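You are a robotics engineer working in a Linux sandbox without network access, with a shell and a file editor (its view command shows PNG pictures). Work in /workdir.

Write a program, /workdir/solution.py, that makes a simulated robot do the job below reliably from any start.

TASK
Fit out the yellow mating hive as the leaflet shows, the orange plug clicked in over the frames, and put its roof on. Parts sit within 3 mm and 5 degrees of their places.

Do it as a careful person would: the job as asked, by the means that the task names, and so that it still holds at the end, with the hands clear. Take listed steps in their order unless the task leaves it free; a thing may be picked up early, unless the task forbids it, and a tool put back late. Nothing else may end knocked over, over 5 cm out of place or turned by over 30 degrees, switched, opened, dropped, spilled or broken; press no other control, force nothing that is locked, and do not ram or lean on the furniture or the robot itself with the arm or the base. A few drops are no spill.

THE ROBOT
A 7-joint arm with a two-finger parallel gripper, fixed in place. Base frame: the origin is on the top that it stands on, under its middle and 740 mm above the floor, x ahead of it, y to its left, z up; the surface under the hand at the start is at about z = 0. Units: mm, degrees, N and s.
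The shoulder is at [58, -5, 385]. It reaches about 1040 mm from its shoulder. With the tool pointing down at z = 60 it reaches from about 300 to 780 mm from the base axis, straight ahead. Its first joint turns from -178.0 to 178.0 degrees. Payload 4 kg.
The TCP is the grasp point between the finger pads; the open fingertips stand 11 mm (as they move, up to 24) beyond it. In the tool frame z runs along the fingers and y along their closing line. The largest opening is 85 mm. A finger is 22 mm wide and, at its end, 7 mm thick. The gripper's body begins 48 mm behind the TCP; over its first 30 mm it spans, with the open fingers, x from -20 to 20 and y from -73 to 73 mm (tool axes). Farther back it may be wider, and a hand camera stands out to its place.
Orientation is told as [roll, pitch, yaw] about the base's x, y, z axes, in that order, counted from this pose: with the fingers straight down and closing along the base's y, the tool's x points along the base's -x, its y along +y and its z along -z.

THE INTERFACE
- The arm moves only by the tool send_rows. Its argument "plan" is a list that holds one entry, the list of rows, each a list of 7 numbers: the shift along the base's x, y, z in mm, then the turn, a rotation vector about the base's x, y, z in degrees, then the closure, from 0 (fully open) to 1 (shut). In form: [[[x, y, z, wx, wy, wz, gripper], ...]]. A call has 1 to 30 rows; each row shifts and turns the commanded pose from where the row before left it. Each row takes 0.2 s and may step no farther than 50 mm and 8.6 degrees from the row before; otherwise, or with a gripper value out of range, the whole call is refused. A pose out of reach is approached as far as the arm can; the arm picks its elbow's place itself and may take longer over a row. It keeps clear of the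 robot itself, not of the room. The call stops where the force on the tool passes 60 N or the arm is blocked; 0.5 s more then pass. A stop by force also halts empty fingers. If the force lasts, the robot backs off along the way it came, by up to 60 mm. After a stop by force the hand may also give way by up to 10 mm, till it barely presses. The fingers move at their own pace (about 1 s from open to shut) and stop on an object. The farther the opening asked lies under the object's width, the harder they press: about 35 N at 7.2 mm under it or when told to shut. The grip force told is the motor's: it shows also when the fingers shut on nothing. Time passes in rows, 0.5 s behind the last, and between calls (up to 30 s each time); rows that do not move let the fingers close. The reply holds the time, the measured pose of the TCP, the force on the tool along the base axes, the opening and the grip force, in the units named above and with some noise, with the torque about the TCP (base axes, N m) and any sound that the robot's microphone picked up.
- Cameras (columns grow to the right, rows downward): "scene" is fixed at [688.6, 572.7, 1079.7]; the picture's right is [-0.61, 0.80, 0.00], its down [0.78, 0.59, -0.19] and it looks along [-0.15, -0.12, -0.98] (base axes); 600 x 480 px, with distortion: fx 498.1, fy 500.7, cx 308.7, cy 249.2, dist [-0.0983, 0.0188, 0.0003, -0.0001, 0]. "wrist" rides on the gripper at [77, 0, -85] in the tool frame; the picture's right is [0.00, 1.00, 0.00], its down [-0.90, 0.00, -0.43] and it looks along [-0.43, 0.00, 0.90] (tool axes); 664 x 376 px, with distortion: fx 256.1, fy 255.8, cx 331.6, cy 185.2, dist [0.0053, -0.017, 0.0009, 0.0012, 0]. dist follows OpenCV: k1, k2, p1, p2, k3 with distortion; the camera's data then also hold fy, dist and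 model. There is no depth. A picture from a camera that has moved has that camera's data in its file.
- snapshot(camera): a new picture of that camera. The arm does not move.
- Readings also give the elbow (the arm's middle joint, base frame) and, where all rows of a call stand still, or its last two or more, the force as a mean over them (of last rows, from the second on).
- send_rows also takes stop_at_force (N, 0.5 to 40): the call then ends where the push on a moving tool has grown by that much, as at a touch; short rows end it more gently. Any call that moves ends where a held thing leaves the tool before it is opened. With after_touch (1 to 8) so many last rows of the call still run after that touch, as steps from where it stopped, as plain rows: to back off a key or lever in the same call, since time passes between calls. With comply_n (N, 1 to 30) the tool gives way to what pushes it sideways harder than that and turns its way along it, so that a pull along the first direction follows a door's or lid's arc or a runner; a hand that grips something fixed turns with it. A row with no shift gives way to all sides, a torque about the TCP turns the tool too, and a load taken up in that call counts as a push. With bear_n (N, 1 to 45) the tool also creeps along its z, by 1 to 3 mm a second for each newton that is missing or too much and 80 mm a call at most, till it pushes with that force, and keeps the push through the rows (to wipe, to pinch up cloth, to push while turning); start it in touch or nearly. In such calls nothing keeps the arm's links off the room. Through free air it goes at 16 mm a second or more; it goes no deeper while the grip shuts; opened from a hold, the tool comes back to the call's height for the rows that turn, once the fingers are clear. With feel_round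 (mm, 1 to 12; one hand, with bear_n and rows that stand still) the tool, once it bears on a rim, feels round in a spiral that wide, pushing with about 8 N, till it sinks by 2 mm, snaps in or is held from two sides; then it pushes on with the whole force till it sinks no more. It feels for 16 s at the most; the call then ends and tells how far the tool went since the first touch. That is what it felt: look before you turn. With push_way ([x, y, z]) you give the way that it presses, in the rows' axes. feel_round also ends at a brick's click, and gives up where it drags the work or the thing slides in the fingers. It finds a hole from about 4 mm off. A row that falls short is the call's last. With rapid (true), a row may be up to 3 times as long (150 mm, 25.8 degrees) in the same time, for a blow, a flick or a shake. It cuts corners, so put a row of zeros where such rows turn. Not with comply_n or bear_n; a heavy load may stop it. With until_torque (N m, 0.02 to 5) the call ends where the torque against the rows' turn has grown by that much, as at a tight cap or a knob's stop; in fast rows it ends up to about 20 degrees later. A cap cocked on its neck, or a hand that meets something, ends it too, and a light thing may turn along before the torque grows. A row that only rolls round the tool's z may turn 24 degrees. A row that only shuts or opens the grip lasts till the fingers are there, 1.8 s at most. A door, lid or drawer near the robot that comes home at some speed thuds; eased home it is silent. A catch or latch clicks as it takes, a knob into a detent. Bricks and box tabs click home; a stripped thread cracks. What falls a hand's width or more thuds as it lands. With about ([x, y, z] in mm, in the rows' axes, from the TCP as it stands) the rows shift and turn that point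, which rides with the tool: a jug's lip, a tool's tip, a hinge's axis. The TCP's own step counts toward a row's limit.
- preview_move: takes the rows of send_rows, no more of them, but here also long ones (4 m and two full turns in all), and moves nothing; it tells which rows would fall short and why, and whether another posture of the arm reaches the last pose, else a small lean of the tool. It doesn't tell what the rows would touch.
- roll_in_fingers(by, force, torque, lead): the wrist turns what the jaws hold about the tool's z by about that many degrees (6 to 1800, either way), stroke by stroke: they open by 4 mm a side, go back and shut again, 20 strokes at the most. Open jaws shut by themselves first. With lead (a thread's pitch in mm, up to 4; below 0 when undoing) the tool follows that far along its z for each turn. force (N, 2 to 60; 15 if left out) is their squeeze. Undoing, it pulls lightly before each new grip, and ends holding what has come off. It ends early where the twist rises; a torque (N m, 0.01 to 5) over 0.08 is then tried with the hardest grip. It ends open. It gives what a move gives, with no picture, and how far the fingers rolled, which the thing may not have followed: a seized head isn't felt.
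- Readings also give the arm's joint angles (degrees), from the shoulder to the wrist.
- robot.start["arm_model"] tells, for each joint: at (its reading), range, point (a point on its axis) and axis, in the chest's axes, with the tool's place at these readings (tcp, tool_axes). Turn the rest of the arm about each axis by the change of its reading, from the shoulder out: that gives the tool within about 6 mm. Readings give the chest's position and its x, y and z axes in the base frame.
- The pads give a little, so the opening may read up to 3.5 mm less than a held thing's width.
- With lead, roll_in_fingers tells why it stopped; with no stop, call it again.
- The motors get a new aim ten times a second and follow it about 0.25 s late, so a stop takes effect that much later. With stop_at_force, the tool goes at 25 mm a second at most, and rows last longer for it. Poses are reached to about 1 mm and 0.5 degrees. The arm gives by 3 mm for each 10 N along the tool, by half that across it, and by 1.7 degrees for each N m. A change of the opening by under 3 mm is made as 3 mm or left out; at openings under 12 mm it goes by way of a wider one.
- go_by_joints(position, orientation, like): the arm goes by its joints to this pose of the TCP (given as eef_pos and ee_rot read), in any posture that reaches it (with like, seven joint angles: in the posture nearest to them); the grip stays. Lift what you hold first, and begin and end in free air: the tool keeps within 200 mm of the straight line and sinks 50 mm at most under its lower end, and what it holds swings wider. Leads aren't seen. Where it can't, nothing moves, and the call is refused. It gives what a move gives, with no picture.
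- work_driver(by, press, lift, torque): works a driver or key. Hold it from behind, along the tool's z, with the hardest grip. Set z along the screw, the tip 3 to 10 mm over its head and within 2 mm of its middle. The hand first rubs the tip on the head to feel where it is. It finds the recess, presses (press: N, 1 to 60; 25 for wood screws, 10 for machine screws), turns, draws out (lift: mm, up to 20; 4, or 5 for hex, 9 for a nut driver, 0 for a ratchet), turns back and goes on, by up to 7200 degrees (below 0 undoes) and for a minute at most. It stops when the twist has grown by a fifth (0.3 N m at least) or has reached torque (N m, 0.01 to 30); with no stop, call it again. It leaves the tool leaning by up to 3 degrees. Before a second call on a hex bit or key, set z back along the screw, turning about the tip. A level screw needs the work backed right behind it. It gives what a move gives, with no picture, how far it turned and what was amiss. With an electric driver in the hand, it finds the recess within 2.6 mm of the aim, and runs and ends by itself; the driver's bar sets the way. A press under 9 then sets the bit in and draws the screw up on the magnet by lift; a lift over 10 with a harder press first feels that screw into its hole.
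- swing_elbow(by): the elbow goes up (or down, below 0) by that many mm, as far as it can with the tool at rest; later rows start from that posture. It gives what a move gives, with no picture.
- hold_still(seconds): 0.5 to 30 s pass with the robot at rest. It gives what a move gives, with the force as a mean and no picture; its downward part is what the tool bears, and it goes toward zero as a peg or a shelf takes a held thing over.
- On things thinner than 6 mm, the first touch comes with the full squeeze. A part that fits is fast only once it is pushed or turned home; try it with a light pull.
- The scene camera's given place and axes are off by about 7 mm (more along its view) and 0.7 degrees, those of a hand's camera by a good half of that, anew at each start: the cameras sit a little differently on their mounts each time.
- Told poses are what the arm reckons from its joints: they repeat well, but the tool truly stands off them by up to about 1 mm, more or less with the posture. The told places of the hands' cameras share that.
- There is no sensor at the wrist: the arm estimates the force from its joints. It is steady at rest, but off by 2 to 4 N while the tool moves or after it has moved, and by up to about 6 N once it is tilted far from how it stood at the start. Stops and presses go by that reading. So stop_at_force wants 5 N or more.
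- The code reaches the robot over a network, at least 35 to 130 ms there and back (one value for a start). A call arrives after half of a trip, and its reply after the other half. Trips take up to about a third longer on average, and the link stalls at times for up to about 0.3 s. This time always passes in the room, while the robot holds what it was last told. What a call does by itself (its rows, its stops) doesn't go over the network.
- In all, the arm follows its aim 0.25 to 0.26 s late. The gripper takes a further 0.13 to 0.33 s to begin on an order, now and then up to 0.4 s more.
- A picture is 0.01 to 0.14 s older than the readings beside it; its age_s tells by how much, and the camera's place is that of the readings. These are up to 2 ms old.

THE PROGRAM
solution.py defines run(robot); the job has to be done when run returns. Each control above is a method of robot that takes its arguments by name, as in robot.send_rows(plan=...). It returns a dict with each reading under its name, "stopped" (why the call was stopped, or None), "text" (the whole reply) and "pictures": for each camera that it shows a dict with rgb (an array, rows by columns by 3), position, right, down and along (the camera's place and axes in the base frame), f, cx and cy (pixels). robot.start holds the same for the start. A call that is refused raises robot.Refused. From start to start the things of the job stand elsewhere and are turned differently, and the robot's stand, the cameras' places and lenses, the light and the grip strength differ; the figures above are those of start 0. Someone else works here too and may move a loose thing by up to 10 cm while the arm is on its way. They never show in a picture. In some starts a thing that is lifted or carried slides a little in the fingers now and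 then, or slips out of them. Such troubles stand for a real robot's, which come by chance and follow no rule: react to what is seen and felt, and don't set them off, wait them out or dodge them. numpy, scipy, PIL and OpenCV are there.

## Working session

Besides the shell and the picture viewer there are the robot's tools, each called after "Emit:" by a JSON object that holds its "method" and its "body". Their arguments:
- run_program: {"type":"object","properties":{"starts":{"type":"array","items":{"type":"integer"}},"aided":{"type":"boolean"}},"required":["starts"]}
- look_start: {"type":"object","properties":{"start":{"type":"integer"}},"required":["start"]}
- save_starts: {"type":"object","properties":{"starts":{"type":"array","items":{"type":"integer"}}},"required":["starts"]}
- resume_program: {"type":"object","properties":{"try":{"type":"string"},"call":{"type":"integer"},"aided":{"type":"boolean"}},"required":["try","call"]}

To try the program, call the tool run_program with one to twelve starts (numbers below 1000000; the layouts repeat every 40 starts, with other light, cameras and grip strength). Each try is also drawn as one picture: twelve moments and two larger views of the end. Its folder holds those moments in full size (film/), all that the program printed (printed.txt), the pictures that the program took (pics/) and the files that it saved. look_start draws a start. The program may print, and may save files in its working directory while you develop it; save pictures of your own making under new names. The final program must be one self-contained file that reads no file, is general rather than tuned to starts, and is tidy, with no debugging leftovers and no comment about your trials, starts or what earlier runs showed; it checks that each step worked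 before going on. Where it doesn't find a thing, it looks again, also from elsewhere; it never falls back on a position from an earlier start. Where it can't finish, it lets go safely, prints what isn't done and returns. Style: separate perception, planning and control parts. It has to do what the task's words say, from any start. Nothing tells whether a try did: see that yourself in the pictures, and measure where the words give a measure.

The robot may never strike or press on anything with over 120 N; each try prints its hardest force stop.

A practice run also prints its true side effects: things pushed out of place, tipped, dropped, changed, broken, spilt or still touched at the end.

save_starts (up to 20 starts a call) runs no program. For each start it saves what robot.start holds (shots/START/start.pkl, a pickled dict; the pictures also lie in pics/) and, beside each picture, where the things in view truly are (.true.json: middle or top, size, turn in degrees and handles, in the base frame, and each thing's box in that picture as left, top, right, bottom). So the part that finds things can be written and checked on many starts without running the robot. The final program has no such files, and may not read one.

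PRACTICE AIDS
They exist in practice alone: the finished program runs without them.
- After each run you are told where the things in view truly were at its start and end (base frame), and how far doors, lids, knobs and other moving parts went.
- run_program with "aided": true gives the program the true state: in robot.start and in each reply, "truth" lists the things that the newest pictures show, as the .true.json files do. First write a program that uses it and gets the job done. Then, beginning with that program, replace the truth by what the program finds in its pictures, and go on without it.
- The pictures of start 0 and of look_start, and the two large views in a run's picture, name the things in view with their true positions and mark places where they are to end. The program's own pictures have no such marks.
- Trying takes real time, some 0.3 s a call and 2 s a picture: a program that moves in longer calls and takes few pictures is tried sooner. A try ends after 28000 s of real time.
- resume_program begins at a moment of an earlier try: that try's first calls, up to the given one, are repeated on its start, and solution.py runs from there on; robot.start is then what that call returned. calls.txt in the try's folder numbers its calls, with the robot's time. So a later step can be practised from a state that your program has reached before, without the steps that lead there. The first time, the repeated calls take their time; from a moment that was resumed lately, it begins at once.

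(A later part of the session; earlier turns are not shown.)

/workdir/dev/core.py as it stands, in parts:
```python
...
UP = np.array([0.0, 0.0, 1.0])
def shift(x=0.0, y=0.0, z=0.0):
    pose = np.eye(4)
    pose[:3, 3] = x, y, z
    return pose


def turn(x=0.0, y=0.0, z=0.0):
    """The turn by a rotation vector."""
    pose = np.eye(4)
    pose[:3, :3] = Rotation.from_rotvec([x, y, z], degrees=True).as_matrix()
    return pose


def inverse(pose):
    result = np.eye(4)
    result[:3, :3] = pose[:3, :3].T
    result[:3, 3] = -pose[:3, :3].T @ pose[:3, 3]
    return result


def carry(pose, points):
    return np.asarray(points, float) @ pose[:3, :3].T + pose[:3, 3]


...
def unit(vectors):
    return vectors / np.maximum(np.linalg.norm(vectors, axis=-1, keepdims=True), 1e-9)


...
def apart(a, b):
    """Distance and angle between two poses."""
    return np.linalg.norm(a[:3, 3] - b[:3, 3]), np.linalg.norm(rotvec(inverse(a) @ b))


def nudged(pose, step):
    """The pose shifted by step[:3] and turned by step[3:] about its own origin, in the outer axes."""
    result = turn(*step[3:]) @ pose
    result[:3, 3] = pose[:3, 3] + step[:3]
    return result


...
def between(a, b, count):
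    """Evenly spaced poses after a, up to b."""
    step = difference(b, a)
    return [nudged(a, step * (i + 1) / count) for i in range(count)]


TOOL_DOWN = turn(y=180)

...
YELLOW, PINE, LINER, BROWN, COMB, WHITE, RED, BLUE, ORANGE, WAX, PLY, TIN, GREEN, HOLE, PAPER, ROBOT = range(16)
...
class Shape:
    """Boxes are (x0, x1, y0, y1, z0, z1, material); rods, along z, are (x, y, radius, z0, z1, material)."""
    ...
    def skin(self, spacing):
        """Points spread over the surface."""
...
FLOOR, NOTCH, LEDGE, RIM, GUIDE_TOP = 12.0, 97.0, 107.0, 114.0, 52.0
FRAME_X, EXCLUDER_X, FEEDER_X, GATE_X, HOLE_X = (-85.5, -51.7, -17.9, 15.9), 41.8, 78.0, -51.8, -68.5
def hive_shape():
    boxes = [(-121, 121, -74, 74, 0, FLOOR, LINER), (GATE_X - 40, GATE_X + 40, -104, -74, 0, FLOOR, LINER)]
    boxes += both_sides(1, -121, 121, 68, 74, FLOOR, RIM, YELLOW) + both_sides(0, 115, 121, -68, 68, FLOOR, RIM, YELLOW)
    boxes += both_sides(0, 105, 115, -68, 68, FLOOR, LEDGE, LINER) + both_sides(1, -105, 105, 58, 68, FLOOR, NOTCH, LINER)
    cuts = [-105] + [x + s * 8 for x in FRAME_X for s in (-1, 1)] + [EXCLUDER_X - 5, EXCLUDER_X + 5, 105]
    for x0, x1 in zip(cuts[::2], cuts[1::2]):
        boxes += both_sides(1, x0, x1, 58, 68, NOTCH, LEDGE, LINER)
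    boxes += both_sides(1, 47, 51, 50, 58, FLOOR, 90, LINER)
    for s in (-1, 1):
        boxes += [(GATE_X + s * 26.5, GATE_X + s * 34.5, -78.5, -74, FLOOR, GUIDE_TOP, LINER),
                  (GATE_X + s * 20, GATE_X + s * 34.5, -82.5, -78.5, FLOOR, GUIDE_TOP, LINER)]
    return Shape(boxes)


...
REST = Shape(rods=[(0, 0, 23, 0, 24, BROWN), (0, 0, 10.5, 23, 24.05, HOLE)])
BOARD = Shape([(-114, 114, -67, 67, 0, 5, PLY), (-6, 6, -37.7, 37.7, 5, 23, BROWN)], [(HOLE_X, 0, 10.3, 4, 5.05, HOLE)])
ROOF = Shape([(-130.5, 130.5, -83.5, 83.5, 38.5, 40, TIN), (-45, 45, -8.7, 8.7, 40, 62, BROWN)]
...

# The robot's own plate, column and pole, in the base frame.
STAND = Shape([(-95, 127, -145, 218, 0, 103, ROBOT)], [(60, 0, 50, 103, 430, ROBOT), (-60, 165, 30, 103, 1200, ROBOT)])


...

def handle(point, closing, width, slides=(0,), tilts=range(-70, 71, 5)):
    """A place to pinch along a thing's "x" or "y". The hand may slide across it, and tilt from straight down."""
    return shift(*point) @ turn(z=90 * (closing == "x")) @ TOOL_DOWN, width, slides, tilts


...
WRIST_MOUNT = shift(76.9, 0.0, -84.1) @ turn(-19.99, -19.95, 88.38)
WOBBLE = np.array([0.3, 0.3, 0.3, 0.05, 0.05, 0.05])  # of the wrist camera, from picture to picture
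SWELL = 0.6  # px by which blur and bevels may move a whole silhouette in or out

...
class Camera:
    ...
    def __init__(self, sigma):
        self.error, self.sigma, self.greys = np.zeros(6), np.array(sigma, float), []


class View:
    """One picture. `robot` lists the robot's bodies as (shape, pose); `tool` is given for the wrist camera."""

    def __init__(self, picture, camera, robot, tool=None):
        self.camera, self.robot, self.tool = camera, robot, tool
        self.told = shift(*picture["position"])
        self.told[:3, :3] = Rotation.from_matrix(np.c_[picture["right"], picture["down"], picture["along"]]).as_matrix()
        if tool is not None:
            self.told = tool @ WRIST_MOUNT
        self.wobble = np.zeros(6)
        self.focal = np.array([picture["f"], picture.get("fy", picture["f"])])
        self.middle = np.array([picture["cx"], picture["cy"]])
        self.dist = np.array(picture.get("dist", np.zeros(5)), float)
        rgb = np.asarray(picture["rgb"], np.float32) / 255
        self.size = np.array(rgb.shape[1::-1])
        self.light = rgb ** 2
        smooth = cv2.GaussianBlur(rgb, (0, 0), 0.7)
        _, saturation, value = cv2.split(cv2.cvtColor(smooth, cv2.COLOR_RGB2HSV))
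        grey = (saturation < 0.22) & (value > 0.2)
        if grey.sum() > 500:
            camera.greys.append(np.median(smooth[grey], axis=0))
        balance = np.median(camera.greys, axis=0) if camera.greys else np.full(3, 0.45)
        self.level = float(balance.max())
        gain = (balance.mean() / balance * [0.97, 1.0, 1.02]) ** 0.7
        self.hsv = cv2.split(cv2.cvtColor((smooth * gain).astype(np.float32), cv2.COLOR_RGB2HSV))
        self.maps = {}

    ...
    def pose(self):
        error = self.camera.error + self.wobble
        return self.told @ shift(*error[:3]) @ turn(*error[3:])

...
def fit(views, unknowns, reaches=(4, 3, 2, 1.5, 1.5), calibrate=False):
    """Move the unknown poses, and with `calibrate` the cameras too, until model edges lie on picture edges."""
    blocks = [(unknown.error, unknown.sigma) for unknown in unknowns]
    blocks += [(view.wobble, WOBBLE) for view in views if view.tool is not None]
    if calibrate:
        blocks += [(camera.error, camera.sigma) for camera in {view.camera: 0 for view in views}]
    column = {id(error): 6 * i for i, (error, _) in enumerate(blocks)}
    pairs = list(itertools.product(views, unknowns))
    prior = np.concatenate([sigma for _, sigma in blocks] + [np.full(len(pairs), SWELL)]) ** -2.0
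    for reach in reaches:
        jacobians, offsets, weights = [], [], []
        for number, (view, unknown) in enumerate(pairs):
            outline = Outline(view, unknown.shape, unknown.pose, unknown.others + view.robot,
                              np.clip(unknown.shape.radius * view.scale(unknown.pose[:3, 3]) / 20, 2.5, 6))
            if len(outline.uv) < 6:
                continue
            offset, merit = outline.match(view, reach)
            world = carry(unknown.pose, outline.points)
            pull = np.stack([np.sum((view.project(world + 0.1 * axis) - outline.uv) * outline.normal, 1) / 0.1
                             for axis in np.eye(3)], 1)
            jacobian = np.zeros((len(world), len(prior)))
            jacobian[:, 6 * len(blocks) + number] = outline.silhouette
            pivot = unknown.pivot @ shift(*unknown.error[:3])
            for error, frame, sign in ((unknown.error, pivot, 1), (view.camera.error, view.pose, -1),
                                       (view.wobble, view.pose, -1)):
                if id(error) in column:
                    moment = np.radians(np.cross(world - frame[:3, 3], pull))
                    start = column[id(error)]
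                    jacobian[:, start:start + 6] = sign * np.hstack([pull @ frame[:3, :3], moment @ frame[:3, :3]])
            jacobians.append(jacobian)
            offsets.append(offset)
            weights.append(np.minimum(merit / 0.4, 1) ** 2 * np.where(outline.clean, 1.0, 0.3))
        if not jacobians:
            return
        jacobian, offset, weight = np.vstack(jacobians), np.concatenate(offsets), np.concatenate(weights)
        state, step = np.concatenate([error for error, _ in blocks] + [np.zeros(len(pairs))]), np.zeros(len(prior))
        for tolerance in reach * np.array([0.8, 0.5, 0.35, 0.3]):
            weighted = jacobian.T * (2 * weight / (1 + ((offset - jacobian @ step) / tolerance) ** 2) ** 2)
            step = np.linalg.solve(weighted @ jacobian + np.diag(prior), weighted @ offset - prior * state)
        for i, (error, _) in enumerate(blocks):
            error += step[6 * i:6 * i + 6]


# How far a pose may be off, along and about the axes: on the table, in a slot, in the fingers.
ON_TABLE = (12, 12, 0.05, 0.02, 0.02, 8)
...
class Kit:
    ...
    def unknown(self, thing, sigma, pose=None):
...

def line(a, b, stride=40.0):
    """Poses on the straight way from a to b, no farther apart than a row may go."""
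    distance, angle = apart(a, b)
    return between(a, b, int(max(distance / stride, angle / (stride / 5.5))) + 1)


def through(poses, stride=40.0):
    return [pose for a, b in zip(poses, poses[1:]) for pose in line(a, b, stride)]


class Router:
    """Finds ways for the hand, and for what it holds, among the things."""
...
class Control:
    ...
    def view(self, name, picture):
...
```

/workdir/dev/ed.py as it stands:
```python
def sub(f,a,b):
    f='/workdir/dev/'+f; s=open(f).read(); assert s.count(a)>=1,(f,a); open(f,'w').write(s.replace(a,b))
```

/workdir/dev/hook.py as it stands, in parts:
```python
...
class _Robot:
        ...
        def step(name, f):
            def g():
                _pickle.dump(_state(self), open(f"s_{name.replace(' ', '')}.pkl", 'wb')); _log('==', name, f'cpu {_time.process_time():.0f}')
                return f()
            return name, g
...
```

View /workdir/view/a.png

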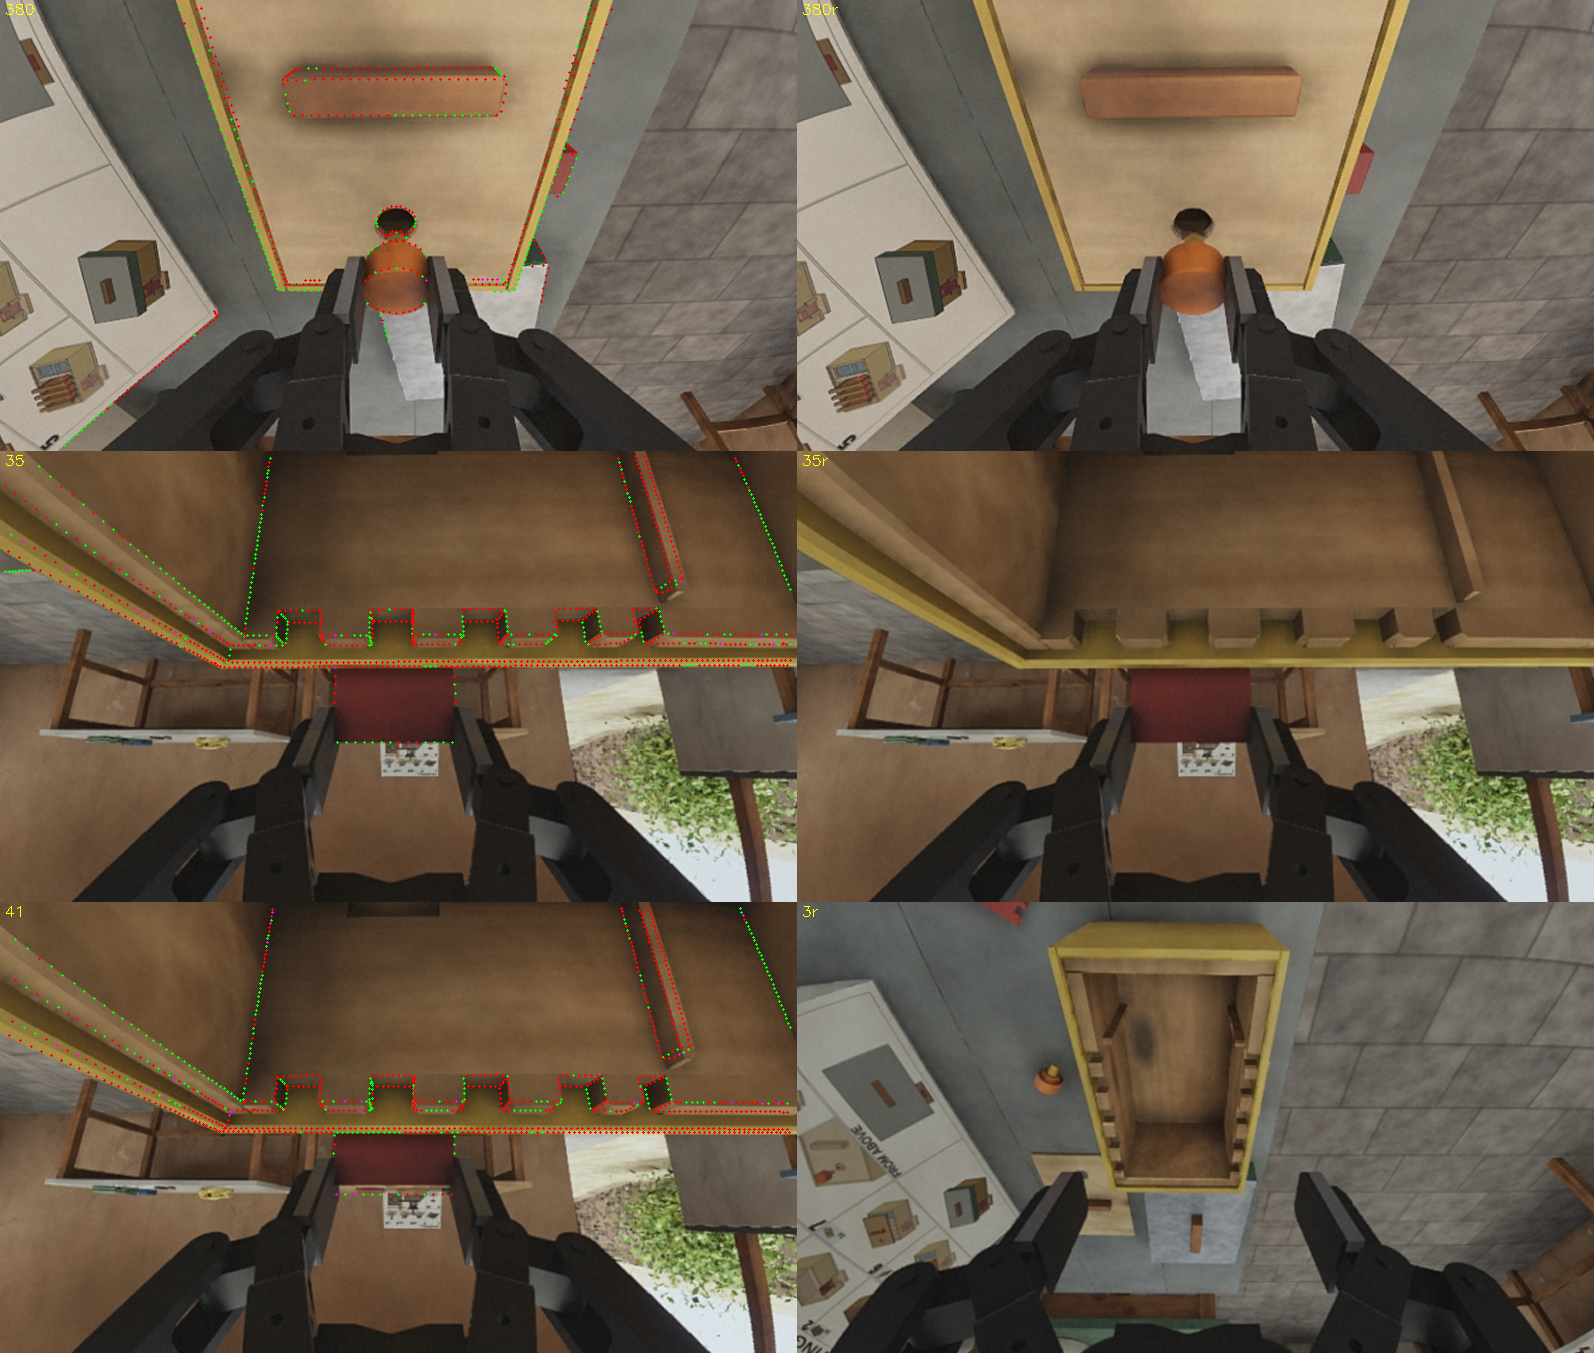

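```bash
cd /workdir/dev; mkdir -p old1; cp p?_*.py hook.py core.py old1/; python - <<'E'
from ed import sub
# ---------- geometry
sub('p1_geometry.py','''def nudged(''','''def within(a, b, distance, angle):
    return bool(np.less(apart(a, b), (distance, angle)).all())


def raised(pose, height, way=UP):
    return shift(*height * way) @ pose


def turned_about(pose, point, **rotation):
    """The pose turned about a point, in the outer axes."""
    return shift(*point) @ turn(**rotation) @ shift(*-np.asarray(point)) @ pose


def nudged(''')
sub('p1_geometry.py','''TOOL_DOWN = turn''','''def line(a, b, stride=40.0):
    """Poses on the straight way from a to b, no farther apart than a row may go."""
    distance, angle = apart(a, b)
    return between(a, b, int(max(distance / stride, angle / (stride / 5.5))) + 1)


def through(poses, stride=40.0):
    return [pose for a, b in zip(poses, poses[1:]) for pose in line(a, b, stride)]


TOOL_DOWN = turn''')
# ---------- models
sub('p2_models.py','47, 51, 50, 58, FLOOR, 90, LINER','47, 51, 50, 58, FLOOR, NOTCH, LINER')
sub('p2_models.py','''BOARD = Shape([(-114, 114, -67, 67, 0, 5, PLY), (-6, 6, -37.7, 37.7, 5, 23, BROWN)], [(HOLE_X, 0, 10.3, 4, 5.05, HOLE)])''',
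'''BOARD = Shape([(-114, 114, -67, 67, 0, 6, PLY), (-6, 6, -37.7, 37.7, 6, 24, BROWN)],
              [(HOLE_X, 0, 10.3, 5, 6.05, HOLE)])''')
sub('p2_models.py','''# The robot's own plate, column and pole, in the base frame.
STAND = Shape([(-95, 127, -145, 218, 0, 103, ROBOT)], [(60, 0, 50, 103, 430, ROBOT), (-60, 165, 30, 103, 1200, ROBOT)])
''','''# The robot's own foot, plate, column and pole, in the base frame, and the wall behind the bench.
STAND = Shape([(-93, 123, -143, 215, 62, 103, ROBOT)],
              [(0, 0, 115, 0, 62, ROBOT), (60, 0, 50, 103, 430, ROBOT), (-60, 165, 30, 103, 1200, ROBOT)])
WALL = Shape([(100, 1500, -300, -110, 0, 1500, ROBOT)])
''')
s=open('p2_models.py').read(); s=s[:s.index('def handle(')]
s+='''# A place to pinch across a thing's "x", "y" or "z". The hand may slide sideways, tilt about the closing line,
# and come twisted about the thing's z, so that the closing fingers turn the thing.
Handle = collections.namedtuple("Handle", "point closing width slides tilts twists",
                                defaults=[(0,), range(-70, 71, 5), (0,)])


class Thing:
    """A rigid body whose pose is known in the base frame, or relative to the thing that carries it.

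    `marks` are the materials by which it is spotted, `rests` the ways in which it can lie on the table,
    `period` is the turn about its z that leaves it the same, and `handles` tell where it can be pinched.
    """

    def __init__(self, name, shape, marks=(), rests=(np.eye(4),), period=360, handles=()):
        self.name, self.shape, self.marks, self.period, self.handles = name, shape, marks, period, tuple(handles)
        self.rests = [shift(z=-carry(rest, shape.skin(6))[:, 2].min()) @ rest for rest in rests]
        self.twins = [np.eye(4)] + [turn(z=180)] * (period == 180)
        self.carrier, self.local = None, None
        self.sure = False  # whether a close picture has shown it where it is
        self.last = None  # where it was before it was lost

    @property
    def known(self):
        return self.local is not None and (self.carrier is None or self.carrier.known)

    @property
    def pose(self):
        return self.local if self.carrier is None else self.carrier.pose @ self.local

    @pose.setter
    def pose(self, pose):
        self.local, self.last = pose if self.carrier is None else inverse(self.carrier.pose) @ pose, None

    @property
    def centre(self):
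        return carry(self.pose, self.shape.centre)

    def ride(self, carrier):
        pose = self.pose
        self.carrier = carrier
        self.pose = pose

    def rides(self, other):
        return self.carrier is not None and (self.carrier is other or self.carrier.rides(other))

    def lose(self):
        self.last, self.carrier, self.local, self.sure = self.pose, None, None, False

    def offset(self, a, b):
        """Distance of the middle and angle between two poses of the thing, up to its symmetry."""
        distance = np.linalg.norm(carry(a, self.shape.centre) - carry(b, self.shape.centre))
        if self.period == 0:
            return distance, np.degrees(np.arccos(min(a[:3, 2] @ b[:3, 2], 1)))
        return distance, min(apart(a @ twin, b)[1] for twin in self.twins)

    def levelled(self, pose):
        """The nearest pose in which the thing rests on the table, or None if this one is far from any."""
        middle = carry(pose, self.shape.centre)
        for rest, twin in itertools.product(self.rests, self.twins):
            up, height = (rest @ twin)[2, :3], carry(rest, self.shape.centre)[2]
            if self.period == 0:
                up = np.r_[unit(pose[2, :2]) * np.hypot(*up[:2]), up[2]]
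            tilt = np.degrees(np.cross(pose[:3, :3] @ up, UP))
            if up @ pose[2, :3] > 0.998 and abs(middle[2] - height) < 3:
                return nudged(pose @ shift(*self.shape.centre), np.r_[0, 0, height - middle[2], tilt]) @ shift(
                    *-self.shape.centre)
        return None
'''
open('p2_models.py','w').write(s)
# ---------- vision: no per-picture wobble
sub('p3_vision.py','WOBBLE = np.array([0.3, 0.3, 0.3, 0.05, 0.05, 0.05])  # of the wrist camera, from picture to picture\n','')
sub('p3_vision.py','        self.wobble = np.zeros(6)\n','')
sub('p3_vision.py','''        error = self.camera.error + self.wobble
        return self.told @ shift(*error[:3]) @ turn(*error[3:])''','''        return self.told @ self.camera.correction''')
sub('p3_vision.py','''np.array(sigma, float), []
''','''np.array(sigma, float), []
        self.correction, self.calibrated = np.eye(4), False

    def correct(self):
        self.correction = shift(*self.error[:3]) @ turn(*self.error[3:])
''')
sub('p3_vision.py','''    blocks += [(view.wobble, WOBBLE) for view in views if view.tool is not None]
    if calibrate:
        blocks += [(camera.error, camera.sigma) for camera in {view.camera: 0 for view in views}]
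''','''    cameras = list({view.camera: 0 for view in views if calibrate})
    blocks += [(camera.error, camera.sigma) for camera in cameras]
''')
sub('p3_vision.py','''((unknown.error, pivot, 1), (view.camera.error, view.pose, -1),
                                       (view.wobble, view.pose, -1)):''','''((unknown.error, pivot, 1), (view.camera.error, view.pose, -1)):''')
sub('p3_vision.py','''            error += step[6 * i:6 * i + 6]
''','''            error += step[6 * i:6 * i + 6]
        for camera in cameras:
            camera.correct()
''')
E
cat dims.py
```

```text
# dims.py thing runs... : least-squares corrections of a model's coordinates from saved wrist pictures
from rv import *
name=sys.argv[1]; rows=[]; keys={}; nv=0
for run in sys.argv[2:]:
  for f in sorted(glob.glob(rundir(run)+'/v*.pkl')):
    if pickle.load(open(f,'rb'))['cam']!='wrist': continue
    w,v=load(run,f[-7:-4]); k=w.kit
    if not w.control.cameras['wrist'].error.any(): continue
    for t in (k.frames if name=='frame' else [getattr(k,name)]):
        if not t.known or np.linalg.norm(t.centre-v.pose[:3,3])>300: continue
        u=k.unknown(t,IN_HAND if t.carrier is k.hand else ON_TABLE if t.carrier is None else IN_SLOT); fit([v],[u],(3,2,1.5))
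        sh,n=agreement(v,t.shape,u.pose,u.others+v.robot)
        if sh<.35 or n<80: continue
        o=Outline(v,t.shape,u.pose,u.others+v.robot,4); d,m=o.match(v,2.5); W=carry(u.pose,o.points)
        pull=np.stack([np.sum((v.project(W+.1*a)-o.uv)*o.normal,1)/.1 for a in u.pose[:3,:3].T],1)
        vals=[set(np.r_[t.shape.low[:,a],t.shape.high[:,a]].round(2)) for a in range(3)]
        for p,dd,mm,pl,s,c in zip(o.points,d,m,pull,o.silhouette,o.clean):
            if mm<.25: continue
            e={}
            for a in range(3):
                x=round(p[a],2)
                if x in vals[a] and abs(pl[a])>.02:
                    sym=a<2 and -x in vals[a]; key=('xyz'[a],abs(x) if sym else x)
                    e[keys.setdefault(key,len(keys))]=pl[a]*(np.sign(x) if sym else 1)
            rows.append((nv,e,np.r_[pl,np.radians(np.cross(p-t.shape.centre,pl)),s],dd,1 if c else .3))
        nv+=1
K=len(keys); J=np.zeros((len(rows),K+7*nv)); r=np.array([x[3] for x in rows]); w0=np.array([x[4] for x in rows])
for i,(n,e,pj,_,_) in enumerate(rows):
    for a,b in e.items(): J[i,a]=b
    J[i,K+7*n:K+7*n+7]=pj
pri=np.r_[np.full(K,1.),np.tile([.7,.7,.25,.1,.1,.3,.3],nv)]**-2.; x=np.zeros(len(pri))
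for tol in (1.5,1,.6,.5,.4):
    W=J.T*(.2*w0/(1+((r-J@x)/tol)**2)**2); H=W@J+np.diag(pri); x=np.linalg.solve(H,W@r)
sd=np.sqrt(np.diag(np.linalg.inv(H))); print(name,nv,'views; swell',x[K+6::7].mean().round(2),'rms',np.sqrt(np.median((r-J@x)**2)).round(2))
for a in 'xyz': print(a,'  '.join(f'{v:g}:{x[i]:+.1f}'+('?' if sd[i]>.35 else '') for (b,v),i in sorted(keys.items()) if b==a and sd[i]<.7))
```

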